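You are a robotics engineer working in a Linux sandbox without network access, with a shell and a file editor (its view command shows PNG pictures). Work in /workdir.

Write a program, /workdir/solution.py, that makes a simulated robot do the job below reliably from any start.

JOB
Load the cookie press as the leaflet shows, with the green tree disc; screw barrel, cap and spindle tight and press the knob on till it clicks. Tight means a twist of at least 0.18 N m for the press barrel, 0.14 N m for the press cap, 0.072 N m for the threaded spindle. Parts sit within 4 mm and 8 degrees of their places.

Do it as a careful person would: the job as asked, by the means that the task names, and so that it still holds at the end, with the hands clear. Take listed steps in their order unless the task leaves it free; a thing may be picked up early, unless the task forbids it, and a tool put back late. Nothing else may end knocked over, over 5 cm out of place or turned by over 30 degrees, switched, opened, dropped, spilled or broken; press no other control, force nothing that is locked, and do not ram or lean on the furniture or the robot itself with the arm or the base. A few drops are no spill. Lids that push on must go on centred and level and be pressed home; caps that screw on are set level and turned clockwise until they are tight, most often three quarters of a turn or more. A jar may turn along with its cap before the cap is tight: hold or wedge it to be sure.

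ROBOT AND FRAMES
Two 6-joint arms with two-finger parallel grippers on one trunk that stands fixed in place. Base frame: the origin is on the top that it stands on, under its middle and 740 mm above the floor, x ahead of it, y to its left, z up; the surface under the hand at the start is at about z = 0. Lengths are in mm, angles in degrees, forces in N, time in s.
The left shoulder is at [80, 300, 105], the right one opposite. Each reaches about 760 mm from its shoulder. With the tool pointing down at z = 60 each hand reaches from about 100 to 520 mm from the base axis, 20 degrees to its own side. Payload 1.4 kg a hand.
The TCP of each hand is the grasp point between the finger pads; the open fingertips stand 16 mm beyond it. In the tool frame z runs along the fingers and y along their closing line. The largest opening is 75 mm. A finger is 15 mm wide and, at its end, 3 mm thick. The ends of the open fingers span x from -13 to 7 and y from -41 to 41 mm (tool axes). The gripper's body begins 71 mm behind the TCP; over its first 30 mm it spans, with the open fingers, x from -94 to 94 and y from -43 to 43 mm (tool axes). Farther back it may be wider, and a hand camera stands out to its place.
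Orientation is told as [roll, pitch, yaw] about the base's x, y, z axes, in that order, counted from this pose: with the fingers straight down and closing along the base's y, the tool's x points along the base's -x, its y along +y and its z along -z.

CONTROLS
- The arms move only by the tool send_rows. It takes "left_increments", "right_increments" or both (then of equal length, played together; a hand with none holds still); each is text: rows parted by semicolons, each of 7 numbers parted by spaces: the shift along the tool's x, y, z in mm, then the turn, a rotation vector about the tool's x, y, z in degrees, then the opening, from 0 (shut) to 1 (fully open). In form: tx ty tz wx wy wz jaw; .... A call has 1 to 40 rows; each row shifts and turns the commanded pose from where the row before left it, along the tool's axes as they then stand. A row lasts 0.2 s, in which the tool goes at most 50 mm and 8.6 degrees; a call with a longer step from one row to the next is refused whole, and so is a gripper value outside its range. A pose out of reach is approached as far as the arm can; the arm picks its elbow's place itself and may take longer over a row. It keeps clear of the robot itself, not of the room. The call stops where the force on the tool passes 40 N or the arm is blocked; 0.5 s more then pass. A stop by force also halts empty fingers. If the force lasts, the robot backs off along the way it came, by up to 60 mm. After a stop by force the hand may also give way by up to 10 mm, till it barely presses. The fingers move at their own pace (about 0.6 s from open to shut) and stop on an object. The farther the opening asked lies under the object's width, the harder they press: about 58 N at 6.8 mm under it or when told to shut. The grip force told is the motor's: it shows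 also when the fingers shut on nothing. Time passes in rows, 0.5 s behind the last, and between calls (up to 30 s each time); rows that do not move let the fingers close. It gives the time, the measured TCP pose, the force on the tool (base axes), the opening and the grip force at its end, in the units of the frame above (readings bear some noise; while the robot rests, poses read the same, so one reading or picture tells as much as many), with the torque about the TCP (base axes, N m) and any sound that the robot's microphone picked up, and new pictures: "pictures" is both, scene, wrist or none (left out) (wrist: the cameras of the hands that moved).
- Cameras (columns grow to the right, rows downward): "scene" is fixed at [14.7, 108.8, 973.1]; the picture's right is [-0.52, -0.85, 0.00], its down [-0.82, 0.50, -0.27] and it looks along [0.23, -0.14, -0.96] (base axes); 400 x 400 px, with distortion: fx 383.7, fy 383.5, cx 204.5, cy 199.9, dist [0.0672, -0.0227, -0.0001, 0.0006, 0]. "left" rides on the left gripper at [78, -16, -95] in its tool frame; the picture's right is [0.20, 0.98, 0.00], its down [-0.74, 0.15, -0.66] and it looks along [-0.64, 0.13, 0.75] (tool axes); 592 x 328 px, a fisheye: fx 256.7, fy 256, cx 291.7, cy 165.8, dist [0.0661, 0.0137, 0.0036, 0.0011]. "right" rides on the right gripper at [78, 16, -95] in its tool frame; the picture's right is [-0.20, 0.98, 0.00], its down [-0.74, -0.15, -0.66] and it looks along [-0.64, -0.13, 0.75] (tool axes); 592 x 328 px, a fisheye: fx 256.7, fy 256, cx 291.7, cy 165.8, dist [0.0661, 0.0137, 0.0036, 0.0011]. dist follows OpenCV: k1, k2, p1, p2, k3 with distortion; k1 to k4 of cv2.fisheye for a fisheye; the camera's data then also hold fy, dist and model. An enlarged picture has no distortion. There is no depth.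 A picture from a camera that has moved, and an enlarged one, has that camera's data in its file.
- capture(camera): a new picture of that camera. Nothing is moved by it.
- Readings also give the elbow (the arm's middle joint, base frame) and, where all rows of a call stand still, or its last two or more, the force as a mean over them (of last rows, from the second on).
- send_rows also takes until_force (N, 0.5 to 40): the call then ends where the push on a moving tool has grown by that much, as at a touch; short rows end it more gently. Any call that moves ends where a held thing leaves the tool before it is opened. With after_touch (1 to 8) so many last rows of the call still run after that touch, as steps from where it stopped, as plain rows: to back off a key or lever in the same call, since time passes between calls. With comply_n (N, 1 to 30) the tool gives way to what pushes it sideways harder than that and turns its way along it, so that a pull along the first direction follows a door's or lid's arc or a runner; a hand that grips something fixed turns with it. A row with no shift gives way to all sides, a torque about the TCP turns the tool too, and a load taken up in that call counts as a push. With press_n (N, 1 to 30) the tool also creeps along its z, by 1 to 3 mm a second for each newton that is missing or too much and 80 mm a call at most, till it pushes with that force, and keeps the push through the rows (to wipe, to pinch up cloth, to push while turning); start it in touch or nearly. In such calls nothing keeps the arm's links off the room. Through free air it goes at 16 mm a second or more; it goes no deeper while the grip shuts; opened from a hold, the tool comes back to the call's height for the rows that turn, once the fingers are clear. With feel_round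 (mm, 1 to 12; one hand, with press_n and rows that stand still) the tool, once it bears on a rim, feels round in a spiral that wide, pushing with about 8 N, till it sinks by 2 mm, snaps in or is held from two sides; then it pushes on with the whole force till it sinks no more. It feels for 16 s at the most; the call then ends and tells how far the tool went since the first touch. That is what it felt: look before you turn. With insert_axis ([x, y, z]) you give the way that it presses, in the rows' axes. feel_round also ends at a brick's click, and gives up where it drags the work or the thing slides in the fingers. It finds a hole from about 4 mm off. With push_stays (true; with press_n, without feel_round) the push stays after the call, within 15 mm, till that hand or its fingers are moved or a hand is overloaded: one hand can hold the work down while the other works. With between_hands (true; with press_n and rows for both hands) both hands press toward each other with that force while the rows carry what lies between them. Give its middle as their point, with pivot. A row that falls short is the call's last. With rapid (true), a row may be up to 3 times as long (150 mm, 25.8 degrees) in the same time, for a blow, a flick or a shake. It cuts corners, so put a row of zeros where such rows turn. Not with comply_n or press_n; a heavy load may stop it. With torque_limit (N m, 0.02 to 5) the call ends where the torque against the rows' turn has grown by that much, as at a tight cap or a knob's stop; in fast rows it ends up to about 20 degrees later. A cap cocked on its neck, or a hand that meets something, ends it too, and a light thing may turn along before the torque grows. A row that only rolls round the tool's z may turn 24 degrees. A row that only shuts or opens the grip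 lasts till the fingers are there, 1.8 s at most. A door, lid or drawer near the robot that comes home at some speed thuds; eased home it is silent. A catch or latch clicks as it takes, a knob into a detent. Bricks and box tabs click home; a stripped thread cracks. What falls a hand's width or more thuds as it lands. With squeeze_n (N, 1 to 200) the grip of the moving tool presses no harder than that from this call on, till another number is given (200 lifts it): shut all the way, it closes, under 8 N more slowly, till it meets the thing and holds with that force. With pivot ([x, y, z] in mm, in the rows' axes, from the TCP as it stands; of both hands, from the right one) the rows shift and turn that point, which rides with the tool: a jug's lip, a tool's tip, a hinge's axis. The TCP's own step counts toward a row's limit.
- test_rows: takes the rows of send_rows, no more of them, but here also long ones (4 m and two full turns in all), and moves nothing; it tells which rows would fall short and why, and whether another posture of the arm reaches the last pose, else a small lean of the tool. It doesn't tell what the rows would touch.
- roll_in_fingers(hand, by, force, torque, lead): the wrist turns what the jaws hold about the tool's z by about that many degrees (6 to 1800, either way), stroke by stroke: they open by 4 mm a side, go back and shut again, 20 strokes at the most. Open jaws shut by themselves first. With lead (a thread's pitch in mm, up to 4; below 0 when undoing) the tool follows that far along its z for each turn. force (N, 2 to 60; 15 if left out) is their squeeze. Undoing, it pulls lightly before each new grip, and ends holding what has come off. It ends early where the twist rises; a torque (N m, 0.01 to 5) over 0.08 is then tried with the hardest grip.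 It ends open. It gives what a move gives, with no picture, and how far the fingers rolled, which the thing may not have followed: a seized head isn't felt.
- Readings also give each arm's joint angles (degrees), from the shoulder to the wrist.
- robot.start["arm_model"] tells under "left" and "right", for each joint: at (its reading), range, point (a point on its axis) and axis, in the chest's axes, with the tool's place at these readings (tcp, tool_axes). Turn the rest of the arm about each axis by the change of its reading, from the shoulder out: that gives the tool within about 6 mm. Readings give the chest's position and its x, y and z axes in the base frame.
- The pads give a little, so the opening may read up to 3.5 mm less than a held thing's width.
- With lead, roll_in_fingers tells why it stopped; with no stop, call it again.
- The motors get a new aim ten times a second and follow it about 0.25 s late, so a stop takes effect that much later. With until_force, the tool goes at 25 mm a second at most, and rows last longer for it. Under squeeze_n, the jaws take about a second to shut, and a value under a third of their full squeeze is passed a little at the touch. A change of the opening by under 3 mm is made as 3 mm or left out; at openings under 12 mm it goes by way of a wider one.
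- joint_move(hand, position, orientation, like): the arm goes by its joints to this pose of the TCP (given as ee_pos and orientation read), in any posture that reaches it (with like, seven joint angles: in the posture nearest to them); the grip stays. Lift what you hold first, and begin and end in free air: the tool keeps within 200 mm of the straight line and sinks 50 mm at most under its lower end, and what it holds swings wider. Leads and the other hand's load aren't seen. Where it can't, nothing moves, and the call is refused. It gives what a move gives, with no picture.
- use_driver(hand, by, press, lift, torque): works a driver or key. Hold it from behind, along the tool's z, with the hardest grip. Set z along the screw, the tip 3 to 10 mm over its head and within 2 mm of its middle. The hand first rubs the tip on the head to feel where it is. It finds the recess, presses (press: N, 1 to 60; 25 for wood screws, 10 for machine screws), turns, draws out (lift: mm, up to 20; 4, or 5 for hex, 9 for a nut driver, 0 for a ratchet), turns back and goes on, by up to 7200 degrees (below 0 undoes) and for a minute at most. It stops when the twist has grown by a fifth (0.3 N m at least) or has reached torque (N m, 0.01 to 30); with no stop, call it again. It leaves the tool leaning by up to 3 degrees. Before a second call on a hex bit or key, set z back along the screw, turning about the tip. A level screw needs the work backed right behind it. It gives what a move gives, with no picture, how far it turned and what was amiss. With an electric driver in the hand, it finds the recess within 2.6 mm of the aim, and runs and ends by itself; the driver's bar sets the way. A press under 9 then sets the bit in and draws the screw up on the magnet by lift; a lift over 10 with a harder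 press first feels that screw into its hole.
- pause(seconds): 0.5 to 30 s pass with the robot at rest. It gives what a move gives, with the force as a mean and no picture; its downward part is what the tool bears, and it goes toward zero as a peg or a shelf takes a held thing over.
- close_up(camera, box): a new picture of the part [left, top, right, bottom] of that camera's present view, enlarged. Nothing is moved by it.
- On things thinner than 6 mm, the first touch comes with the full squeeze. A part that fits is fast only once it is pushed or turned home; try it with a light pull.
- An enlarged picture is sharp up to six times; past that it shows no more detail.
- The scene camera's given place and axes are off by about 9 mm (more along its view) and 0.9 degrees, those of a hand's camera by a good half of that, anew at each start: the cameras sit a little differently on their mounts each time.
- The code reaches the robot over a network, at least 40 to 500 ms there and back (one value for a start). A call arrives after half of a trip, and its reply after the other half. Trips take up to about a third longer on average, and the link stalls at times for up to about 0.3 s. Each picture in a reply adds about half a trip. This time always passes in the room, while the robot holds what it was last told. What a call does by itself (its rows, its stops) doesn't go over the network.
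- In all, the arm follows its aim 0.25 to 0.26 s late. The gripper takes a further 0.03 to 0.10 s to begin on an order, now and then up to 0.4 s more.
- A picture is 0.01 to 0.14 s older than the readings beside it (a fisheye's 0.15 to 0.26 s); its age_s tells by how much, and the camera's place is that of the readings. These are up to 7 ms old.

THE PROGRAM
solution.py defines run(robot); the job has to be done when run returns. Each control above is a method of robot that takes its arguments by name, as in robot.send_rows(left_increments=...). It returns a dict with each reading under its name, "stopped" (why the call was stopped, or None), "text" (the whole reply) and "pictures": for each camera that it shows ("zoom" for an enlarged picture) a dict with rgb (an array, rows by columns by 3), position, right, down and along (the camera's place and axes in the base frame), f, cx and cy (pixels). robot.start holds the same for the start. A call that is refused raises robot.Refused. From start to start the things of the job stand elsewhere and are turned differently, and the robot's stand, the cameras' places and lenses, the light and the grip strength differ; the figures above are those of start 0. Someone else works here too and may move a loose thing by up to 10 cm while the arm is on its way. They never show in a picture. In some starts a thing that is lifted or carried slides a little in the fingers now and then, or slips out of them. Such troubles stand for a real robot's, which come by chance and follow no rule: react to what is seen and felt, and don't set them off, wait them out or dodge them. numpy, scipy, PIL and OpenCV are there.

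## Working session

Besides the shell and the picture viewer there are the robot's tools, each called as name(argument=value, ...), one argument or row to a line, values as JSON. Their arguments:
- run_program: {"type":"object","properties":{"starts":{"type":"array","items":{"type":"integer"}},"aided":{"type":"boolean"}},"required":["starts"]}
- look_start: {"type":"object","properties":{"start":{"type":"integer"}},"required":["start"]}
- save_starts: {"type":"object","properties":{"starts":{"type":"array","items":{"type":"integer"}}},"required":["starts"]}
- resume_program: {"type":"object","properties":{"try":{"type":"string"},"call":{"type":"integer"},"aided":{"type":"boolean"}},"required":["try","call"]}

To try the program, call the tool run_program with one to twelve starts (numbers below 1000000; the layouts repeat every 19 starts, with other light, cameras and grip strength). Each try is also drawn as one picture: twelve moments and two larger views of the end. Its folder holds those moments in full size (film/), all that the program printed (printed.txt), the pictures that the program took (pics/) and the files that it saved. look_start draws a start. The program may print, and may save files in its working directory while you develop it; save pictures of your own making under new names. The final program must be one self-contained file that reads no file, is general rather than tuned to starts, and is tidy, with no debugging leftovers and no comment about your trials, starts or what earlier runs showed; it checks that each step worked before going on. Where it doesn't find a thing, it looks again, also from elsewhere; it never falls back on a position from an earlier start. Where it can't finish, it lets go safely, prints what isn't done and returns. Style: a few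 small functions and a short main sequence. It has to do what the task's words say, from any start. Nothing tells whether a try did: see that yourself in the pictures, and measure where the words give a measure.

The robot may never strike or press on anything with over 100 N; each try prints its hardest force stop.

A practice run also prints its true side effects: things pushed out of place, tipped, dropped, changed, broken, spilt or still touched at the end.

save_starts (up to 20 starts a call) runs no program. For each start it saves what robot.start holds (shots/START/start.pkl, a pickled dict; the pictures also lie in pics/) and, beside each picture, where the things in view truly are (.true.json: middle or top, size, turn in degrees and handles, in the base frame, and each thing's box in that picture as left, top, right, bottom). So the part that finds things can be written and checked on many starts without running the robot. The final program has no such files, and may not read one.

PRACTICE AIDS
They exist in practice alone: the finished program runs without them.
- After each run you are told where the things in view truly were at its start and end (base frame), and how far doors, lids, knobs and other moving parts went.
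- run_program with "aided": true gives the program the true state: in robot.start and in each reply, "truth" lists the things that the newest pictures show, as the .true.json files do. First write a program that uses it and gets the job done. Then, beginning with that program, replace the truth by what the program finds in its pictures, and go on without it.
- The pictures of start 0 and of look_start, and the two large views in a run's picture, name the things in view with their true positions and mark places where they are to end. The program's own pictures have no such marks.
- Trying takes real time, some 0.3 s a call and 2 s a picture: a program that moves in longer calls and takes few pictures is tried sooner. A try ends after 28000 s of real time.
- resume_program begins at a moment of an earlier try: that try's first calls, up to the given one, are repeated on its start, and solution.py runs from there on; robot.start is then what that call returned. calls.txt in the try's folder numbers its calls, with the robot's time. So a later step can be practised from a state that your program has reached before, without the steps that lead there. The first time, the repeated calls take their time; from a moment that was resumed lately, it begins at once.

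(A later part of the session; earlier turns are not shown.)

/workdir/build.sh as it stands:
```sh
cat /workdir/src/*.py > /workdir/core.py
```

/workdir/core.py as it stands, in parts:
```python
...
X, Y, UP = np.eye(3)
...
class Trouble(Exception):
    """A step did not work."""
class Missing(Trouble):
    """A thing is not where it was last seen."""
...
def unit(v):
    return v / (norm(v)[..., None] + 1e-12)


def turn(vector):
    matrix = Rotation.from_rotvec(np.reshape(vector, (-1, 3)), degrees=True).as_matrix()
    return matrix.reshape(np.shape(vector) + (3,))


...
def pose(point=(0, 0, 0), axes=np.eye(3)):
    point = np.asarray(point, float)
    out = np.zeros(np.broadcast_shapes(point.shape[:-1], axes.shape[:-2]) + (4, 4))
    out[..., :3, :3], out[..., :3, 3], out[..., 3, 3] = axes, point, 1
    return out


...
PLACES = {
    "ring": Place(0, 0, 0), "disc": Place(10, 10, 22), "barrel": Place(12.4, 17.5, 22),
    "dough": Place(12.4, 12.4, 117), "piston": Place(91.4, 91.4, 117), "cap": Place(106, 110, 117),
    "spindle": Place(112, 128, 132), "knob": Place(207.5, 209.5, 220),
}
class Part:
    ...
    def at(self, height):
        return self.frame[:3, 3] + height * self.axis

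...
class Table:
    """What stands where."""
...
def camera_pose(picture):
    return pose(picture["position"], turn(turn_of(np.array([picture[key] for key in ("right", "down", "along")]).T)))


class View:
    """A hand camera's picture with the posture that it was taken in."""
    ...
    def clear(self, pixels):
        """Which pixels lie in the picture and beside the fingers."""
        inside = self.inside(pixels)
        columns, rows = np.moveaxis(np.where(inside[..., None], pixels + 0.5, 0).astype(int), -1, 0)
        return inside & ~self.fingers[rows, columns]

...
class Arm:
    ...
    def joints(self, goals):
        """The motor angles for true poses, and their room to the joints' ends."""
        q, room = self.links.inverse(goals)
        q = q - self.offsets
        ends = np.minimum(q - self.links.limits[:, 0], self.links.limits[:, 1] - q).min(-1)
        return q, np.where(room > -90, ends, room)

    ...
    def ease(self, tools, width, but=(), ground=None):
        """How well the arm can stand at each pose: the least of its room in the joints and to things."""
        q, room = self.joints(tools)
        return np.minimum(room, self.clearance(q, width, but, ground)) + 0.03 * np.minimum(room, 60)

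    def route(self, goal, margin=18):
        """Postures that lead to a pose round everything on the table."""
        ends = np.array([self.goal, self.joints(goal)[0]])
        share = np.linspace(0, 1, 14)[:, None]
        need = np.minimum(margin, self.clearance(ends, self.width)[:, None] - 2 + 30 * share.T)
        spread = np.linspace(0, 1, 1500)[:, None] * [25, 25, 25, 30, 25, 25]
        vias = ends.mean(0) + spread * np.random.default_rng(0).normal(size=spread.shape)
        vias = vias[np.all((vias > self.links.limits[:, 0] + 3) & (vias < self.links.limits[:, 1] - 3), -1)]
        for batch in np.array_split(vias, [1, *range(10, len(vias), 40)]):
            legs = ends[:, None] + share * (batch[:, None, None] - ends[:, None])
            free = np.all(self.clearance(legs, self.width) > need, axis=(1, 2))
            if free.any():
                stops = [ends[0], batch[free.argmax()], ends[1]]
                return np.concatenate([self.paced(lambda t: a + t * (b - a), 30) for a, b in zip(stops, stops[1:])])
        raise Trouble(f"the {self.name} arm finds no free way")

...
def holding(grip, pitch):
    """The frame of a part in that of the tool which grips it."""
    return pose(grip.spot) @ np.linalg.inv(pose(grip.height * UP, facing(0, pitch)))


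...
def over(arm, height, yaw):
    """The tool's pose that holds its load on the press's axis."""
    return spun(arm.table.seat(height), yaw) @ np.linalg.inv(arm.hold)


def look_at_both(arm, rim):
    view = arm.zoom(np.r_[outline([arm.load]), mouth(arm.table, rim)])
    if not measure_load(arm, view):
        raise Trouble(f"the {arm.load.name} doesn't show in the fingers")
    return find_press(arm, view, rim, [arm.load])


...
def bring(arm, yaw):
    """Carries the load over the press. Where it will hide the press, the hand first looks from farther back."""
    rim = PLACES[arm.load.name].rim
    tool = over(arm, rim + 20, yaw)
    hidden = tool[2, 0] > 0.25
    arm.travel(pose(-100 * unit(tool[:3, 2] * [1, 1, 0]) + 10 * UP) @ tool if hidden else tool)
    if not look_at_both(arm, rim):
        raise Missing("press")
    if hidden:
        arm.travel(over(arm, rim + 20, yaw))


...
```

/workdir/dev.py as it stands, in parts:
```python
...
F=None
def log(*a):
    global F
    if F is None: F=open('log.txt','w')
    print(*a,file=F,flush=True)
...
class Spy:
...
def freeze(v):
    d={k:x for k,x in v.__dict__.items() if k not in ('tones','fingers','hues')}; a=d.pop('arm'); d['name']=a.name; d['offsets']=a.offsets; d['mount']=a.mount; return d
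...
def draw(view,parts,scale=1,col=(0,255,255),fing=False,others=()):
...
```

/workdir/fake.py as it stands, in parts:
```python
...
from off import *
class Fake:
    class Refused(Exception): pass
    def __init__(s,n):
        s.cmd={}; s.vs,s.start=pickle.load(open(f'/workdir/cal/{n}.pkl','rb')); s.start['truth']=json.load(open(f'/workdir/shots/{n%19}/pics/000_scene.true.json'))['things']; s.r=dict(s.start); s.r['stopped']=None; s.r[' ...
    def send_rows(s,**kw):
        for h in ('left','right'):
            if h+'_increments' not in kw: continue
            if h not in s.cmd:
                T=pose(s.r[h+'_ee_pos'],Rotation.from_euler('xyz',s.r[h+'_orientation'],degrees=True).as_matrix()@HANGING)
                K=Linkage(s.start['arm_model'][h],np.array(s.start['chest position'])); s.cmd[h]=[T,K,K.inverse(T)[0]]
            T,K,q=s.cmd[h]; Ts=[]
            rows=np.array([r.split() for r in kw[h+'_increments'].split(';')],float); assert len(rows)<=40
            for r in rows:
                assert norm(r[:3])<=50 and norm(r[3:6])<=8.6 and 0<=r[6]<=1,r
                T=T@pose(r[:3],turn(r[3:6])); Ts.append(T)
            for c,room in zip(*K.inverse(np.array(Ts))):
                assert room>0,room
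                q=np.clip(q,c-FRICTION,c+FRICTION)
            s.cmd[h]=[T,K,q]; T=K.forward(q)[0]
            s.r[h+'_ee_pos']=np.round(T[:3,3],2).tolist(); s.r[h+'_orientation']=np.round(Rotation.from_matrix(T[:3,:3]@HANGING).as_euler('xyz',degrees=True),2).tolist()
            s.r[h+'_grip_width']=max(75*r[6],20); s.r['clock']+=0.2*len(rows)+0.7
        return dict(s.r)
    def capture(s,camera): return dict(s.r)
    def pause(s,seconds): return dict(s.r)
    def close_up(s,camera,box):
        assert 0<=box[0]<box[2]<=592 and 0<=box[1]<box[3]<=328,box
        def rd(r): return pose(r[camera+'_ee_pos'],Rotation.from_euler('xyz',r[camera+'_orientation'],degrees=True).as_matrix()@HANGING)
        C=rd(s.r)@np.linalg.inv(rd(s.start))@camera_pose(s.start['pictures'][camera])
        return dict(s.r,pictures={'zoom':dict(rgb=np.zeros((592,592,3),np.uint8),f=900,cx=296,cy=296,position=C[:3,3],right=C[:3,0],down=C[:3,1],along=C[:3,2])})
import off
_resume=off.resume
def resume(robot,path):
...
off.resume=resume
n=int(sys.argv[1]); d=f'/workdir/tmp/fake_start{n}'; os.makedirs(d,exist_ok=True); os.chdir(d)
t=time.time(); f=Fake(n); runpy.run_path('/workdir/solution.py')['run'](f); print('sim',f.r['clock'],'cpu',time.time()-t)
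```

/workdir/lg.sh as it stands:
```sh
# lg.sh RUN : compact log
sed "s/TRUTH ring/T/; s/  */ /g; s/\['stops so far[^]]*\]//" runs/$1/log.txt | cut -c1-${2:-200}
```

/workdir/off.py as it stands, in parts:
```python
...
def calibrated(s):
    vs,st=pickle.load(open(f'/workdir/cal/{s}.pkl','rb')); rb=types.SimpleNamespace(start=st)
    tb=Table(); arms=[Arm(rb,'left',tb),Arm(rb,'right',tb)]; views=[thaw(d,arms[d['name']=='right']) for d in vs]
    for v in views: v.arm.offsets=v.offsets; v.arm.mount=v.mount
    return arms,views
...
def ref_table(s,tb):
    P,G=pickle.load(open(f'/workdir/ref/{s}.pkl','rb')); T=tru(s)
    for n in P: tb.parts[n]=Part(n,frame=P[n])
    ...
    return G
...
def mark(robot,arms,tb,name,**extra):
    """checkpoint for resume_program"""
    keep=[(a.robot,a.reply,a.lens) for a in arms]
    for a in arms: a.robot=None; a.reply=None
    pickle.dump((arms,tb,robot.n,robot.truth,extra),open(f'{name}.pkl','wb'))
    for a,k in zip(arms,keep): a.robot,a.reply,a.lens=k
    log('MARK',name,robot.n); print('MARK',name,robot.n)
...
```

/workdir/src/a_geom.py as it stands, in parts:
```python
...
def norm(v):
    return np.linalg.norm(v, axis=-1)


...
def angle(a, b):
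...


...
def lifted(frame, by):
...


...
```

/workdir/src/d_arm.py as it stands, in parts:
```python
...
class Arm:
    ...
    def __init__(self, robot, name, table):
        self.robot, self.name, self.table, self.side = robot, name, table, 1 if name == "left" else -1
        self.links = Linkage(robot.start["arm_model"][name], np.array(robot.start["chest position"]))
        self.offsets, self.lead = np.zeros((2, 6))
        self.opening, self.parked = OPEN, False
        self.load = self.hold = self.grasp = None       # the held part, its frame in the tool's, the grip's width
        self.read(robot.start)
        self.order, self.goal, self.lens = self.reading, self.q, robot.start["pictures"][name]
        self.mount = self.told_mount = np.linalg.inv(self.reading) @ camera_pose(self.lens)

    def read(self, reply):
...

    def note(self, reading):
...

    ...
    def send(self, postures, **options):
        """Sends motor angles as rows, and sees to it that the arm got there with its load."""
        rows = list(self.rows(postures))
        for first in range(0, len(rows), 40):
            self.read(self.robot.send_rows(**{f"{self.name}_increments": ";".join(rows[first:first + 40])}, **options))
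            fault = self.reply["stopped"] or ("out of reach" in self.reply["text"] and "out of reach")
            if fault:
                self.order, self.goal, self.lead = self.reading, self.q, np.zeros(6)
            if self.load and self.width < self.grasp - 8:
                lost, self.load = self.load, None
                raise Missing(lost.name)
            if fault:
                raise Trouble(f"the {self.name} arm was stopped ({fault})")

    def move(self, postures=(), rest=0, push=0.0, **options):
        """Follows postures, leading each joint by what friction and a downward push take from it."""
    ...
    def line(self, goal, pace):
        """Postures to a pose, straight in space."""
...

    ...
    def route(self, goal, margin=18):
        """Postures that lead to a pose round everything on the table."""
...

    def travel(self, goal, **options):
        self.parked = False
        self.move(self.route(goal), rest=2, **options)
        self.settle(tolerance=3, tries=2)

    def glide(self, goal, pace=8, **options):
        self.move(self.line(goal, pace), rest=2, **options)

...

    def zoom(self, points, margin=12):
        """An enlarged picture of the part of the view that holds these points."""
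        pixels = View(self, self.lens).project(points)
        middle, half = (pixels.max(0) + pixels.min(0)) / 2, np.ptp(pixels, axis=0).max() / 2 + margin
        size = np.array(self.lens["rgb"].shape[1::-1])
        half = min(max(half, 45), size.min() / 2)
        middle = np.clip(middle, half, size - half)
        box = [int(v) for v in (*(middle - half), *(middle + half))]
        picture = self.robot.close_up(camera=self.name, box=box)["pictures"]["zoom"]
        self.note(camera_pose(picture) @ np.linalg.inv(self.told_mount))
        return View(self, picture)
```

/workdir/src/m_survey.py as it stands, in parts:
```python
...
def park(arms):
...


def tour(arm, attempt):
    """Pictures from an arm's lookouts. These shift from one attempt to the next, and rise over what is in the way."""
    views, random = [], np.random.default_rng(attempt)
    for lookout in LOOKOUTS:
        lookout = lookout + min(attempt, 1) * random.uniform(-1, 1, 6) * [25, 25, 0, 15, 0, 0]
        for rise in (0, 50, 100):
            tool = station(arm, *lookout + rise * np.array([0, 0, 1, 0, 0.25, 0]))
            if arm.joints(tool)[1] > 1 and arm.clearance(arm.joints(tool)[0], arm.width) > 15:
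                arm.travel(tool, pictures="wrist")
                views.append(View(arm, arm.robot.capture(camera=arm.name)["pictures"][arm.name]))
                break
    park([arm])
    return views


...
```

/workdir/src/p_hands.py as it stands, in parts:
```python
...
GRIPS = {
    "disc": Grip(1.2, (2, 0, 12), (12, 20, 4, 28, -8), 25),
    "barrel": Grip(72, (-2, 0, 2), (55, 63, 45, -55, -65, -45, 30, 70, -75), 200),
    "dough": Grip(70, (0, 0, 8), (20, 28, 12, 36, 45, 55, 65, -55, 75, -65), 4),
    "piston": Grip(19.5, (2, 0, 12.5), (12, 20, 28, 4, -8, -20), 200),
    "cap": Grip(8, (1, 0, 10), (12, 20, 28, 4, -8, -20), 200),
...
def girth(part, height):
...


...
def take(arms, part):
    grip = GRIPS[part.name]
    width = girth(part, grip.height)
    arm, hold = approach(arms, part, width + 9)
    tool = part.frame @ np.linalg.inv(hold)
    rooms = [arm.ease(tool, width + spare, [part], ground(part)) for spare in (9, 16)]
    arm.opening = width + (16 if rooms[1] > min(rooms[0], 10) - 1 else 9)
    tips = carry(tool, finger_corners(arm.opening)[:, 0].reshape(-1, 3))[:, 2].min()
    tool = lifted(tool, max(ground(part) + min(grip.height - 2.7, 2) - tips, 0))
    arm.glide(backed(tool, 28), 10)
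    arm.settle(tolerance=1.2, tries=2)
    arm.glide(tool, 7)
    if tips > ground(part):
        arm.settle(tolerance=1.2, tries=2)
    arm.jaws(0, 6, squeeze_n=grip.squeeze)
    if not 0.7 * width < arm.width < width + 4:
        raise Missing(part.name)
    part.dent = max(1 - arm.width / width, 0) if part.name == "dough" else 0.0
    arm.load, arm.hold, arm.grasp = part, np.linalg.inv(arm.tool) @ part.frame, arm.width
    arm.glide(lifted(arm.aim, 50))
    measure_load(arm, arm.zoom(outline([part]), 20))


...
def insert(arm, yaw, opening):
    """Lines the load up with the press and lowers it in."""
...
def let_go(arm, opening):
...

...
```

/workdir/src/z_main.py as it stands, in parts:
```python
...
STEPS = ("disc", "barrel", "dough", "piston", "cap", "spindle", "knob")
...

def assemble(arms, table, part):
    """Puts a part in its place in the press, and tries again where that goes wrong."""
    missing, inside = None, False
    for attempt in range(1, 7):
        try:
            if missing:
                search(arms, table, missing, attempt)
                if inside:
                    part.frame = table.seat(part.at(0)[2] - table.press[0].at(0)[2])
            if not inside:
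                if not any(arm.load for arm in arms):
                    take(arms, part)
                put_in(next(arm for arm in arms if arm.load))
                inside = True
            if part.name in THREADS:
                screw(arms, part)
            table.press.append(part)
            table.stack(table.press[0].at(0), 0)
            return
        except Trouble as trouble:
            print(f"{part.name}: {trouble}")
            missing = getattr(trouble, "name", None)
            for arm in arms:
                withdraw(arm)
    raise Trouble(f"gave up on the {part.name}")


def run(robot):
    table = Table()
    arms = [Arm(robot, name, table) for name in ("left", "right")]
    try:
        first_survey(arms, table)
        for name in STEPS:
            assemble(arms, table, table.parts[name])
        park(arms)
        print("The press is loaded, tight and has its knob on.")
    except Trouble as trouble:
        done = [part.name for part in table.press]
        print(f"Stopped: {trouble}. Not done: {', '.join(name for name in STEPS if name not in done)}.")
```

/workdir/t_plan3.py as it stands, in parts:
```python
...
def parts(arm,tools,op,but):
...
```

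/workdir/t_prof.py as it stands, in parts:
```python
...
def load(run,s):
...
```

```bash
cd /workdir; cat > ed.py <<'E'
def sub(path,*pairs):
    path='/workdir/src/'+path; s=open(path).read()
    for a,b in zip(pairs[::2],pairs[1::2]):
        assert s.count(a)==1,(path,s.count(a),a)
        s=s.replace(a,b)
    open(path,'w').write(s)
E
python - <<'E'
from ed import sub
sub('m_survey.py','''                arm.travel(tool, pictures="wrist")
                views.append(View(arm, arm.robot.capture(camera=arm.name)["pictures"][arm.name]))
''','''                arm.travel(tool)
                views.append(arm.view(arm.robot.capture(camera=arm.name)["pictures"][arm.name]))
''')
sub('d_arm.py','''        picture = self.robot.close_up(camera=self.name, box=box)["pictures"]["zoom"]
        self.note(camera_pose(picture) @ np.linalg.inv(self.told_mount))
        return View(self, picture)
''','''        return self.view(self.robot.close_up(camera=self.name, box=box)["pictures"]["zoom"])

''','''    def zoom(self''','''    def view(self, picture):
        self.note(camera_pose(picture) @ np.linalg.inv(self.told_mount))
        return View(self, picture)

    def zoom(self''','''    def travel(self, goal, **options):''','''    def travel(self, goal):''','self.move(self.route(goal), rest=2, **options)','self.move(self.route(goal), rest=2)',
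'''    def glide(self, goal, pace=8, **options):
        self.move(self.line(goal, pace), rest=2, **options)''','''    def glide(self, goal, pace=8):
        self.move(self.line(goal, pace), rest=2)''',
'''        self.load = self.hold = self.grasp = None       # the held part, its frame in the tool's, the grip's width
''','''        self.load = self.hold = None        # the held part and its frame in the tool's
        self.grasp = self.source = None     # the grip's width on it, and its frame where it was taken
''')
sub('p_hands.py','''    arm.load, arm.hold, arm.grasp = part, np.linalg.inv(arm.tool) @ part.frame, arm.width
''','''    arm.load, arm.hold = part, np.linalg.inv(arm.tool) @ part.frame
    arm.grasp, arm.source = arm.width, part.frame
''')
sub('z_main.py','''def assemble(''','''def give_up(arm):
    """Puts back what the hand holds, and gets it clear."""
    try:
        if arm.load:
            tool = arm.source @ np.linalg.inv(arm.hold)
            arm.travel(lifted(tool, 50))
            arm.glide(lifted(tool, 1))
            let_go(arm, arm.width + 10)
        park([arm])
    except Trouble as trouble:
        print(f"while clearing the {arm.name} hand: {trouble}")


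def assemble(''','''if name not in done)}.")
''','''if name not in done)}.")
        for arm in arms:
            give_up(arm)
''')
E
sh build.sh
cat > harness.py <<'E'
"""dev wrapper round core.run: logs steps, fits and truth"""
from off import *
import builtins
def install(robot,pics=True):
    st=types.SimpleNamespace(n=0,table=None,arms=None)
    def T(n):
        t=robot.truth
        if n not in t or 'ring' not in t: return ''
        r=np.array(t['ring']['centre'],float); c=np.array(t[n]['centre'],float)
        return f"| T {c-r*[1,1,0] if norm((c-r)[:2])<30 and n!='ring' else c} t{t[n]['tilt']:.0f} y{t[n]['yaw']:.0f}"
    plain=core.sight; pm=core.match; last=[]
    def match(*a):
        m=pm(*a); last.append(round(float(m),2)); return m
    core.match=match
    def sight(parts,view,shift,tilt,pivot,others):
        p=parts[0]; c0=p.middle; a0=p.axis; last.clear(); ok=plain(parts,view,shift,tilt,pivot,others); st.n+=1; name=f'f{robot.n:03d}_{st.n:03d}_{p.name}'
        if pics: cv2.imwrite(name+'.jpg',draw(view,parts,others=others),[1,85])
        log('  fit',name,'' if ok else 'FAILED',last,'at',np.round(p.at(0),1),'moved',np.round(p.middle-c0,1),'tilt',round(angle(p.axis,UP),1),'by',round(angle(p.axis,a0),1),T(p.name)); return ok
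    core.sight=sight
    def wrap(name,before=None,after=None):
        f=getattr(core,name)
        def g(*a,**k):
            if before: log('>>',name,robot.n,before(*a,**k))
            r=f(*a,**k)
            if after: log('<<',name,after(r,*a,**k))
            return r
        setattr(core,name,g)
    pitch=lambda h:round(np.degrees(np.arctan2(h[0,2],-h[2,2])))
    wrap('stance',None,lambda r,*a:f'{r.arm.name} score {r.score:.1f} pitch {pitch(r.hold)}')
    wrap('sweep',None,lambda r,*a:f'{r[0].name} pitch {pitch(r[1])} start {r[2]} span {r[3]}')
    wrap('astray',None,lambda r,tb,p,h:f'{np.round(r,1)} {T(p.name)}')
    wrap('stroke',None,lambda r,arm,ax,h,s,sp,th,tw:f'{s-r:.0f} deg {np.array(tw[-6:])} F {arm.force} {T("ring")}')
    wrap('search',lambda a,t,n,k:n)
    wrap('put_in',lambda a:a.load.name)
    def chart(r,tb,views):
        pickle.dump(([freeze(v) for v in views],robot.start,tb),open(f'survey{robot.n}.pkl','wb'))
        return ' '.join(f'{n} {np.round(p.middle)} t{angle(p.axis,UP):.0f}' for n,p in tb.parts.items())
    wrap('chart',None,chart); wrap('find',None,lambda r,t,p,*a:f'{p.name} {r:.2f}')
    def begin(arms,tb,part):
        if pics: mark(robot,arms,tb,'at_'+part.name)
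        return part.name.upper()+f' cpu {time.process_time():.0f}'
    wrap('assemble',begin,lambda r,a,t,p:T(p.name))
    def pr(*a): builtins.print(*a); log('!!',*a)
    core.print=pr
def mark(robot,arms,tb,name):
    keep=[(a.robot,a.reply) for a in arms]
    for a in arms: a.robot=None; a.reply=None
    pickle.dump((arms,tb,robot.n,robot.truth),open(f'{name}.pkl','wb'))
    for a,k in zip(arms,keep): a.robot,a.reply=k
def dev_run(robot):
    robot=Spy(robot); install(robot)
    try: core.run(robot)
    except Exception: log(traceback.format_exc()); print(traceback.format_exc()[-900:])
    log('END',robot.n,robot.clock,f'cpu {time.process_time():.0f}')
def dev_resume(robot,path,step,last='knob'):
    robot=Spy(robot); arms,tb,robot.n,robot.truth=pickle.load(open(f'/workdir/runs/{path}/at_{step}.pkl','rb')); install(robot)
    for a in arms: a.robot=robot
    try:
        for n in STEPS[STEPS.index(step):STEPS.index(last)+1]: core.assemble(arms,tb,tb.parts[n])
        park(arms)
    except Exception: log(traceback.format_exc()); print(traceback.format_exc()[-900:])
E
cat > dry.py <<'E'
"""python dry.py N.. : blind dry run of core.run on detected tables"""
from off import *
import importlib, harness, dev
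src=open('/workdir/fake.py').read(); exec(src[src.index('class Fake'):src.index('import off\n_resume')])
class Blind(Fake):
    width=40
    def send_rows(s,**kw):
        r=Fake.send_rows(s,**kw)
        for h in('left','right'):
            if h+'_increments' in kw:
                o=float(kw[h+'_increments'].split()[-1])*75; s.r[h+'_grip_width']=o if o>0 else s.width
        s.r['text']='snap'; return dict(s.r)
    def capture(s,camera):
        p=s.close_up(camera,[0,0,10,10])['pictures']['zoom']; return dict(pictures={camera:dict(s.start['pictures'][camera],**{k:p[k] for k in('position','right','down','along')})})
n=int(sys.argv[1]); d=f'/workdir/tmp/fake_start{n}'; os.makedirs(d,exist_ok=True); os.chdir(d)
f=Blind(n); cal,_=calibrated(n); det=pickle.load(open(f'/workdir/tmp/table{n}.pkl','rb'))[0]
if n==18: ref=Table(); ref_table(n,ref); det.parts['piston']=ref.parts['piston']
def calibrate(arms,views):
    for a,c in zip(arms,cal): a.offsets,a.mount=c.offsets,c.mount; a.note(a.reading)
    log('views',len(views))
def find(table,part,views,votes): part.frame=det.parts[part.name].frame; return 1
core.calibrate=calibrate; core.find_leaflet=lambda v:det.leaflet; core.find=find; core.colour_votes=lambda *a:None; core.sight=lambda *a:True
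now=[None]; asm=core.assemble
def assemble(arms,tb,p): now[:]=[p,tb]; f.width=girth(p,GRIPS[p.name].height)-1; asm(arms,tb,p)
core.assemble=assemble; core.is_tight=lambda tw,th:len(tw)>2 and now[0].at(0)[2]-now[1].press[0].at(0)[2]-PLACES[now[0].name].seat<0.3
t=time.time(); robot=Spy(f); harness.install(robot,False); core.run(robot); dev.F.flush()
L=open('log.txt').read().split('\n')
print(n,robot.n,'calls',round(f.r['clock']),'s cpu',round(time.time()-t),*[l for l in L if l.startswith('views')],*[l.split()[2][0]+l.split()[4]+'/'+l.split()[6] for l in L if l.startswith('<< stance')],*[l.split()[2][0]+l.split()[4]+':'+l.split()[8] for l in L if l.startswith('<< sweep')])
E
cat > solution.py <<'E'
import sys; sys.path.insert(0,'/workdir')
from harness import *
def run(robot): dev_run(robot)
E
export OMP_NUM_THREADS=1; python dry.py 2 & python dry.py 0; wait
```

```text
The press is loaded, tight and has its knob on.
2 420 calls 696 s cpu 11 views 16 l16.0/-12 r12.6/55 l15.5/-28 r16.0/-12 r16.0/-12 r16.0/-30 r16.0/-28 r-12:150 r-12:150 r-30:102Traceback (most recent call last):
  File "/workdir/dry.py", line 26, in <module>
    t=time.time(); robot=Spy(f); harness.install(robot,False); core.run(robot); dev.F.flush()
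                                                               ~~~~~~~~^^^^^^^
  File "/workdir/core.py", line 1403, in run
    assemble(arms, table, table.parts[name])
    ~~~~~~~~^^^^^^^^^^^^^^^^^^^^^^^^^^^^^^^^
  File "/workdir/harness.py", line 24, in g
    r=f(*a,**k)
  File "/workdir/dry.py", line 24, in assemble
    def assemble(arms,tb,p): now[:]=[p,tb]; f.width=girth(p,GRIPS[p.name].height)-1; asm(arms,tb,p)
                                                                                     ~~~^^^^^^^^^^^
  File "/workdir/core.py", line 1382, in assemble
    put_in(next(arm for arm in arms if arm.load))
    ~~~~~~^^^^^^^^^^^^^^^^^^^^^^^^^^^^^^^^^^^^^^^
  File "/workdir/harness.py", line 24, in g
    r=f(*a,**k)
  File "/workdir/core.py", line 1243, in put_in
    bring(arm, yaw)
    ~~~~~^^^^^^^^^^
  File "/workdir/core.py", line 1173, in bring
    arm.travel(pose(-100 * unit(tool[:3, 2] * [1, 1, 0]) + 10 * UP) @ tool if hidden else tool)
    ~~~~~~~~~~^^^^^^^^^^^^^^^^^^^^^^^^^^^^^^^^^^^^^^^^^^^^^^^^^^^^^^^^^^^^^^^^^^^^^^^^^^^^^^^^^
  File "/workdir/core.py", line 640, in travel
    self.settle(tolerance=3, tries=2)
    ~~~~~~~~~~~^^^^^^^^^^^^^^^^^^^^^^
  File "/workdir/core.py", line 583, in settle
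    self.move(rest=2)
    ~~~~~~~~~^^^^^^^^
  File "/workdir/core.py", line 569, in move
    self.send(orders, **options)
    ~~~~~~~~~^^^^^^^^^^^^^^^^^^^
  File "/workdir/core.py", line 548, in send
    self.read(self.robot.send_rows(**{f"{self.name}_increments": ";".join(rows[first:first + 40])}, **options))
              ~~~~~~~~~~~~~~~~~~~~^^^^^^^^^^^^^^^^^^^^^^^^^^^^^^^^^^^^^^^^^^^^^^^^^^^^^^^^^^^^^^^^^^^^^^^^^^^^
  File "/workdir/dev.py", line 19, in call
    r=getattr(s.robot,name)(**kw); s.n+=1; s.clock=r.get('clock',s.clock); s.truth.update(truth(r))
  File "/workdir/dry.py", line 8, in send_rows
    r=Fake.send_rows(s,**kw)
  File "<string>", line 17, in send_rows
AssertionError: -5.682187671977601
```

```bash
cd /workdir; sed -i 's/np.arctan2(h\[0,2\],-h\[2,2\])/np.arctan2(-h[0,2],-h[2,2])/' harness.py; python - <<'E'
from ed import sub
sub('p_hands.py','''    hidden = tool[2, 0] > 0.25
    arm.travel(pose(-100 * unit(tool[:3, 2] * [1, 1, 0]) + 10 * UP) @ tool if hidden else tool)
    if not look_at_both(arm, rim):
        raise Missing("press")
    if hidden:
        arm.travel(over(arm, rim + 20, yaw))
''','''    hidden = arm.hold[0, 2] > 0.25
    if hidden:
        ways = np.arange(-90, 91, 15)
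        tools = pose(turn(ways[:, None] * UP) @ unit(tool[:3, 2] * [1, 1, 0]) * -90) @ tool
        tool = tools[np.argmax(np.minimum(arm.ease(tools, arm.width), 10) - np.abs(ways) / 30)]
    arm.travel(tool)
    if not look_at_both(arm, rim):
        raise Missing("press")
    if hidden:
        arm.travel(over(arm, rim + 20, yaw))
''')
sub('d_arm.py','''        ends = np.array([self.goal, self.joints(goal)[0]])
''','''        end, room = self.joints(goal)
        if room < -2:
            raise Trouble(f"the {self.name} arm can't reach there")
        ends = np.array([self.goal, end])
''')
E
sh build.sh; python -c "
from core import *
print(holding(GRIPS['knob'],-45)[:3,2],holding(GRIPS['knob'],28)[:3,2])"
export OMP_NUM_THREADS=1; (for i in 0 1 3 4 5 6 7 8 9; do python dry.py $i 2>&1 | grep -v "press is loaded" | tail -3; done) > tmp/a.txt & (for i in 10 11 12 13 14 15 16 17 18; do python dry.py $i 2>&1| grep -v "press is loaded" | tail -3; done) > tmp/b.txt; wait; cat tmp/a.txt tmp/b.txt | cut -c1-200
```

```text
[ 0.70710678  0.         -0.70710678] [-0.46947156  0.         -0.88294759]
knob: the right arm can't reach there
Stopped: gave up on the knob. Not done: knob.
0 440 calls 727 s cpu 10 views 16 l16.0/12 l0.8/70 l15.5/28 r16.0/12 r16.0/12 r16.0/30 r6.7/-45 l12:150 r12:150 r30:90
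1 471 calls 756 s cpu 14 views 16 l16.0/12 r14.5/-55 r16.0/20 r16.0/12 r16.0/12 r16.0/30 r11.7/35 r12:150 r12:150 r30:78
3 432 calls 711 s cpu 13 views 16 l16.0/12 l15.5/63 l12.5/-55 r16.0/12 r15.3/12 r16.0/30 r15.4/28 l12:144 r12:150 r30:96
4 437 calls 705 s cpu 11 views 16 l16.0/12 l14.6/63 l15.5/28 r15.2/20 r15.5/20 r16.0/30 r14.2/35 l12:150 r12:150 r30:90
barrel: the left arm can't reach there
Stopped: gave up on the barrel. Not done: barrel, dough, piston, cap, spindle, knob.
5 74 calls 126 s cpu 3 views 16 l15.8/12 l3.4/-75
    r=Fake.send_rows(s,**kw)
  File "<string>", line 17, in send_rows
AssertionError: -0.2927738779887221
7 451 calls 729 s cpu 12 views 16 l16.0/12 l14.5/-55 l15.5/28 r16.0/12 r16.0/12 r16.0/30 r15.0/35 l20:138 r12:150 r30:90
    r=Fake.send_rows(s,**kw)
  File "<string>", line 17, in send_rows
AssertionError: -0.35806231498700924
9 440 calls 720 s cpu 10 views 16 l16.0/12 l15.5/63 l16.0/20 r16.0/12 r16.0/12 r16.0/30 l16.0/28 l12:150 r12:150 r30:90
    r=Fake.send_rows(s,**kw)
  File "<string>", line 17, in send_rows
AssertionError: -0.10287455883499774
11 418 calls 693 s cpu 9 views 16 l16.0/12 r14.5/-55 l14.6/20 r16.0/12 r15.3/12 r16.0/30 r15.2/28 r12:150 r12:150 r30:102
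12 428 calls 705 s cpu 9 views 16 l16.0/12 r15.5/63 l15.5/28 r15.5/20 r16.0/12 r16.0/30 r15.1/28 r12:150 r12:150 r30:96
    r=Fake.send_rows(s,**kw)
  File "<string>", line 17, in send_rows
AssertionError: -0.20890119741011404
    r=Fake.send_rows(s,**kw)
  File "<string>", line 17, in send_rows
AssertionError: -1.045864496600828
15 420 calls 706 s cpu 11 views 16 l16.0/12 r14.5/-55 l14.6/20 r16.0/12 r16.0/12 r16.0/30 l13.3/35 r12:150 r12:150 r30:102
16 443 calls 720 s cpu 11 views 16 l16.0/12 l14.6/63 l14.6/20 r15.5/20 r15.5/20 r16.0/30 r14.1/35 l12:150 r12:144 r36:96
17 442 calls 722 s cpu 12 views 16 l16.0/12 l15.5/63 l15.5/28 r16.0/12 r16.0/12 r16.0/30 l14.0/35 l12:150 r12:150 r30:90
18 453 calls 726 s cpu 9 views 16 l16.0/12 l14.5/-55 l16.0/20 r16.0/12 r15.3/12 r16.0/30 r7.7/28 l12:150 r12:150 r30:84
```

```bash
cd /workdir; export OMP_NUM_THREADS=1; for i in 6 8 10 13 14; do python dry.py $i 2>&1 | grep -A1 "core.py" | grep -v "^--\|File" | head -6 | tr -s ' ' | tr '\n' '|' | cut -c1-420; echo; grep "^>> assemble\|stance" tmp/fake_start$i/log.txt | tail -2 | tr '\n' ' '; echo; done
```

```text
 assemble(arms, table, table.parts[name])| screw(arms, part)| arm.travel(backed(gripping(start), 35))| self.settle(tolerance=3, tries=2)| self.move(rest=2)| self.send(orders, **options)|

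>> assemble 232 SPINDLE cpu 7 << stance right score 16.0 pitch 30 
 assemble(arms, table, table.parts[name])| screw(arms, part)| arm.travel(backed(gripping(start), 35))| self.settle(tolerance=3, tries=2)| self.move(rest=2)| self.send(orders, **options)|

>> assemble 215 SPINDLE cpu 5 << stance right score 16.0 pitch 30 
 assemble(arms, table, table.parts[name])| screw(arms, part)| arm.travel(backed(gripping(start), 35))| self.settle(tolerance=3, tries=2)| self.move(rest=2)| self.send(orders, **options)|

>> assemble 217 SPINDLE cpu 5 << stance right score 16.0 pitch 30 
 assemble(arms, table, table.parts[name])| screw(arms, part)| arm.travel(backed(gripping(start), 35))| self.settle(tolerance=3, tries=2)| self.move(rest=2)| self.send(orders, **options)|

>> assemble 216 SPINDLE cpu 7 << stance right score 16.0 pitch 30 
 assemble(arms, table, table.parts[name])| screw(arms, part)| arm.travel(backed(gripping(start), 35))| self.settle(tolerance=3, tries=2)| self.move(rest=2)| self.send(orders, **options)|

>> assemble 215 SPINDLE cpu 7 << stance right score 16.0 pitch 30 
```

run_program(
  starts=[2,9,11],
  aided=true,
)

```text
start 2: the program ran to its end; ended at 499 s after 220 calls; force stops 0; side effects: none; picture: runs/023_start2/film.png
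truly, at the start (base frame, mm): press nose ring middle [235.0, -29.0, 11.0], turned -80.0 degrees; tree disc middle [235.0, 160.0, 23.0], turned -90.0 degrees; chilled dough log middle [335.0, 205.0, 47.0], turned -90.0 degrees; piston middle [186.0, -138.0, 19.0], turned 134.0 degrees; press barrel middle [351.0, 135.0, 32.0], turned 89.0 degrees; press cap middle [356.0, -181.0, 21.0], turned -130.0 degrees; threaded spindle middle [327.0, -247.0, 62.0], turned -89.0 degrees; press knob middle [245.0, -216.0, 18.0], turned -45.0 degrees; parts board middle [275.0, -198.0, 18.0], turned -89.0 degrees; star disc middle [235.0, 222.0, 23.0], turned -90.0 degrees; disc board middle [290.0, 160.0, 11.0], turned -90.0 degrees; cross disc middle [235.0, 98.0, 23.0], turned -90.0 degrees; leaflet middle [534.0, -17.0, 133.0], turned -94.0 degrees
truly, at the end (base frame, mm): press nose ring middle [208.0, -52.0, 11.0], turned -78.0 degrees; tree disc middle [207.0, -52.0, 11.0], turned -115.0 degrees; chilled dough log middle [335.0, 205.0, 47.0], turned -90.0 degrees; piston middle [186.0, -138.0, 19.0], turned 134.0 degrees; press barrel middle [351.0, 140.0, 31.0], turned 85.0 degrees; press cap middle [356.0, -181.0, 21.0], turned -130.0 degrees; threaded spindle middle [327.0, -247.0, 62.0], turned -89.0 degrees; press knob middle [245.0, -216.0, 18.0], turned -45.0 degrees; star disc middle [235.0, 222.0, 23.0], turned -90.0 degrees; parts board middle [275.0, -198.0, 18.0], turned -89.0 degrees; disc board middle [290.0, 160.0, 11.0], turned -90.0 degrees; cross disc middle [235.0, 98.0, 23.0], turned -90.0 degrees
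disc: the disc sits 12.2 mm high and 1 degrees askew
disc: the disc is not where it should be
disc: the disc is not where it should be
disc: the disc is not where it should be
disc: the disc is not where it should be
disc: the left arm was stopped (out of reach)
while withdrawing: the left arm was stopped (out of reach)
while withdrawing: the right arm was stopped (out of reach)
Stopped: gave up on the disc. Not done: disc, barrel, dough, piston, cap, spindle, knob.

start 9: the program ran to its end; ended at 600 s after 252 calls; force stops 0; side effects: none; picture: runs/023_start9/film.png
truly, at the start (base frame, mm): press nose ring middle [195.0, 18.0, 11.0], turned -109.0 degrees; tree disc middle [179.0, 210.0, 23.0], turned -88.0 degrees; chilled dough log middle [296.0, 227.0, 47.0], turned 63.0 degrees; piston middle [290.0, -140.0, 19.0], turned -76.0 degrees; press barrel middle [267.0, 150.0, 32.0], turned 123.0 degrees; press cap middle [327.0, -52.0, 18.0], turned -114.0 degrees; threaded spindle middle [290.0, -200.0, 62.0], turned -90.0 degrees; press knob middle [157.0, -159.0, 18.0], turned 84.0 degrees; disc board middle [234.0, 212.0, 11.0], turned -88.0 degrees; star disc middle [177.0, 272.0, 23.0], turned -88.0 degrees; cross disc middle [181.0, 148.0, 23.0], turned -88.0 degrees; parts board middle [240.0, -150.0, 18.0], turned -90.0 degrees; leaflet middle [489.0, 26.0, 133.0], turned -86.0 degrees
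truly, at the end (base frame, mm): press nose ring middle [213.0, 40.0, 11.0], turned -125.0 degrees; tree disc middle [214.0, 41.0, 11.0], turned 159.0 degrees; chilled dough log middle [296.0, 227.0, 47.0], turned 63.0 degrees; piston middle [290.0, -140.0, 19.0], turned -76.0 degrees; press barrel middle [267.0, 150.0, 32.0], turned 129.0 degrees; press cap middle [327.0, -52.0, 18.0], turned -114.0 degrees; threaded spindle middle [290.0, -200.0, 62.0], turned -90.0 degrees; press knob middle [157.0, -159.0, 18.0], turned 84.0 degrees; star disc middle [177.0, 272.0, 23.0], turned -88.0 degrees; disc board middle [234.0, 212.0, 11.0], turned -88.0 degrees; cross disc middle [180.0, 148.0, 23.0], turned -88.0 degrees; parts board middle [240.0, -150.0, 18.0], turned -90.0 degrees; leaflet middle [489.0, 26.0, 133.0], turned -86.0 degrees
disc: the disc sits 12.1 mm high and 1 degrees askew
disc: the disc is not where it should be
disc: the disc is not where it should be
disc: the disc is not where it should be
disc: the disc is not where it should be
disc: the disc is not where it should be
Stopped: gave up on the disc. Not done: disc, barrel, dough, piston, cap, spindle, knob.

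start 11: the program ran to its end; ended at 362 s after 161 calls; force stops 0; side effects: none; picture: runs/023_start11/film.png
truly, at the start (base frame, mm): press nose ring middle [231.0, 2.0, 11.0], turned -69.0 degrees; tree disc middle [235.0, 160.0, 23.0], turned -90.0 degrees; chilled dough log middle [346.0, 193.0, 47.0], turned 10.0 degrees; piston middle [268.0, -185.0, 19.0], turned 37.0 degrees; press barrel middle [398.0, 26.0, 24.0], turned -23.0 degrees; press cap middle [362.0, -121.0, 21.0], turned -22.0 degrees; threaded spindle middle [340.0, -250.0, 62.0], turned -90.0 degrees; press knob middle [240.0, -250.0, 18.0], turned -90.0 degrees; parts board middle [290.0, -200.0, 18.0], turned -90.0 degrees; star disc middle [235.0, 222.0, 23.0], turned -90.0 degrees; disc board middle [290.0, 160.0, 11.0], turned -90.0 degrees; leaflet middle [545.0, -93.0, 133.0], turned -85.0 degrees; cross disc middle [235.0, 98.0, 23.0], turned -90.0 degrees; brown carton left top flap middle [370.0, 460.0, -187.0], turned to 0.0 degrees (shut 90.0, open 0.0); brown carton left wall middle [285.0, 460.0, -187.0], turned to 2.0 degrees (shut 90.0, open 0.0)
truly, at the end (base frame, mm): press nose ring middle [232.0, 3.0, 11.0], turned -72.0 degrees; tree disc middle [233.0, 4.0, 11.0], turned 167.0 degrees; chilled dough log middle [346.0, 193.0, 47.0], turned 10.0 degrees; piston middle [268.0, -185.0, 19.0], turned 37.0 degrees; press barrel middle [398.0, 26.0, 24.0], turned -23.0 degrees; press cap middle [362.0, -121.0, 21.0], turned -22.0 degrees; threaded spindle middle [340.0, -250.0, 62.0], turned -90.0 degrees; press knob middle [240.0, -250.0, 18.0], turned -90.0 degrees; star disc middle [235.0, 222.0, 23.0], turned -90.0 degrees; parts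 board middle [290.0, -200.0, 18.0], turned -90.0 degrees; disc board middle [290.0, 160.0, 11.0], turned -90.0 degrees; cross disc middle [235.0, 98.0, 23.0], turned -90.0 degrees; leaflet middle [545.0, -93.0, 133.0], turned -85.0 degrees; brown carton left wall middle [285.0, 460.0, -187.0], turned to 2.0 degrees (shut 90.0, open 0.0); brown carton left top flap middle [370.0, 460.0, -187.0], turned to 0.0 degrees (shut 90.0, open 0.0)
truly, parts that move: brown carton left top flap turns from 90 (shut) to 0 (open) degrees: 0 at the start, 0 to 0 on the way, 0 at the end; brown carton left wall turns from 90 (shut) to 0 (open) degrees: 2 at the start, 2 to 2 on the way, 2 at the end
disc: the disc sits 11.3 mm high and 1 degrees askew
disc: the disc is not where it should be
disc: the disc is not where it should be
disc: the left arm was stopped (out of reach)
while withdrawing: the left arm was stopped (out of reach)
while withdrawing: the right arm was stopped (out of reach)
disc: the disc is not where it should be
disc: the left arm was stopped (out of reach)
while withdrawing: the left arm was stopped (out of reach)
Stopped: gave up on the disc. Not done: disc, barrel, dough, piston, cap, spindle, knob.
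```

```bash
cd /workdir; sh lg.sh 023_start11 190 | grep -v "^ #" | sed -n 1,42p; sh lg.sh 023_start11 330 | grep -B1 "out of reach" | head -8; cd runs/023_start11; python ../../mont.py ../../tmp/m.png 4 0.6 $(ls f*.jpg | head -12)
```

```text
<< find disc 0.24
<< find cross disc 0.16
<< find star disc 0.22
<< find knob 0.25
<< find cap 0.33
<< find ring 0.23
<< find dough 0.39
<< find barrel 0.30
<< find piston 0.30
<< find spindle 0.30
<< chart disc [235. 151. 25.] t1 cross disc [233. 89. 26.] t1 star disc [238. 213. 24.] t0 knob [ 226. -258. 23.] t1 cap [ 352. -134. 23.] t1 ring [225. -7. 14.] t0 dough [347. 180. 48.] t0 
>> assemble 36 DISC cpu 37
<< stance left score 16.0 pitch 12
 fit f038_001_disc [0.55, 0.55] at [235.7 150.9 24.5] moved [ 0.3 -0. 0.4] tilt 0.1 by 0.9 | T [235. 160. 23.] t0 y-90
 fit f044_002_disc [0.61, 0.62] at [235.4 152.4 75.5] moved [-0.2 0.6 0.2] tilt 0.5 by 0.4 | T [235. 161. 73.] t0 y-90
>> put_in 44 disc
 fit f046_003_disc [0.62, 0.62] at [227.2 -8.5 44.1] moved [ 0.1 -0.2 -0.2] tilt 0.1 by 0.2 | T [ 0. 0. 42.] t1 y175
 fit f046_004_ring [0.55, 0.55] at [225.9 -8.5 4. ] moved [ 0.7 -1.7 0.9] tilt 0.5 by 0.5 | T [231. 2. 11.] t0 y-69
 fit f048_005_disc [0.59, 0.59] at [226.6 -8.4 32.9] moved [-0.1 0.2 0.2] tilt 0.2 by 0.1 | T [ 0. 0. 31.] t1 y174
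 fit f048_006_ring [0.53, 0.53] at [226.2 -8.4 3.8] moved [ 0.3 0. -0.2] tilt 0.5 by 0.5 | T [231. 2. 11.] t0 y-69
<< astray [ 0.4 29.1 0.2] | T [ 0. 0. 31.] t1 y174
 fit f051_007_ring [0.51, 0.51] at [226. -8.5 4.6] moved [-0.3 -0.2 0.8] tilt 0.2 by 0.2 | T [231. 2. 11.] t0 y-69
 fit f051_008_disc [0.34, 0.52] at [224.7 -6.4 25.9] moved [-1.3 2.1 11.2] tilt 1.4 by 1.4 | T [ 0. 0. 11.] t0 y175
<< astray [ 2.4 11.3 1.4] | T [ 0. 0. 11.] t0 y175
!! disc: the disc sits 11.3 mm high and 1 degrees askew
<< stance left score 4.9 pitch 12
 fit f056_009_disc [0.52, 0.52] at [225.2 -4.9 25.8] moved [ 0.5 1.4 -0.1] tilt 1.5 by 0.7 | T [ 0. 0. 11.] t0 y175
!! disc: the disc is not where it should be
>> search 63 disc
<< find disc 0.19
<< find cross disc 0.17
<< find star disc 0.22
<< find knob 0.22
<< find cap 0.35
<< find ring 0.15
<< find dough 0.36
<< find barrel 0.28
<< find piston 0.27
<< find spindle 0.34
<< chart disc [227. -6. 22.] t1 cross disc [233. 90. 25.] t2 star disc [237. 214. 24.] t1 knob [ 226. -258. 22.] t1 cap [ 352. -133. 23.] t1 ring [229. 4. 30.] t0 dough [347. 180. 48.] t1 ba
<< stance right score 4.3 pitch 20
 fit f105_010_disc [0.5, 0.49] at [225.2 -8.2 23.9] moved [-2.2 -2.2 3.4] tilt 0.8 by 1.0 | T [ 0. 0. 11.] t0 y174
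 #122 291.9 l n9 [234.9, 145.5, 157.7] [1.5, 0.2, -6.1] F [-2.99, 2.79, -2.88] [-0.03, 0.06, -0.06] w 66.2 0.2 
 #124 294.4 l n18 [241.2, 120.4, 159.9] [8.9, -6.1, -35.7] F [0.0, 6.9, -6.0] [0.07, 0.43, 0.42] w 66.2 0.1 ['left hand out of reach, approached as far as the arm can: row 7 (row 7: the arm would meet the other arm; short by 7.0 mm and 5.0 degrees)', 'the right forearm leant on something, up to 5 N']
!! disc: the left arm was stopped (out of reach)
--
 #126 298.0 l n4 [241.9, 120.6, 160.0] [8.9, -6.0, -36.2] F [-1.55, 6.63, -5.86] [-0.01, 0.24, 0.29] w 75.0 0.1 ['the right forearm leant on something, up to 4 N']
 #127 298.9 l n8 [241.3, 120.8, 161.7] [9.0, -5.8, -36.3] F [-0.7, 9.1, -8.5] [0.05, 0.31, 0.32] w 75.0 0.1 ['left hand out of reach, approached as far as the arm can: row 1 (row 1: the arm would meet the other arm; short by 4.0 mm and 0.0 degrees)', 'the right forearm leant on something, up to 6 N']
!! while withdrawing: the left arm was stopped (out of reach)
--
```

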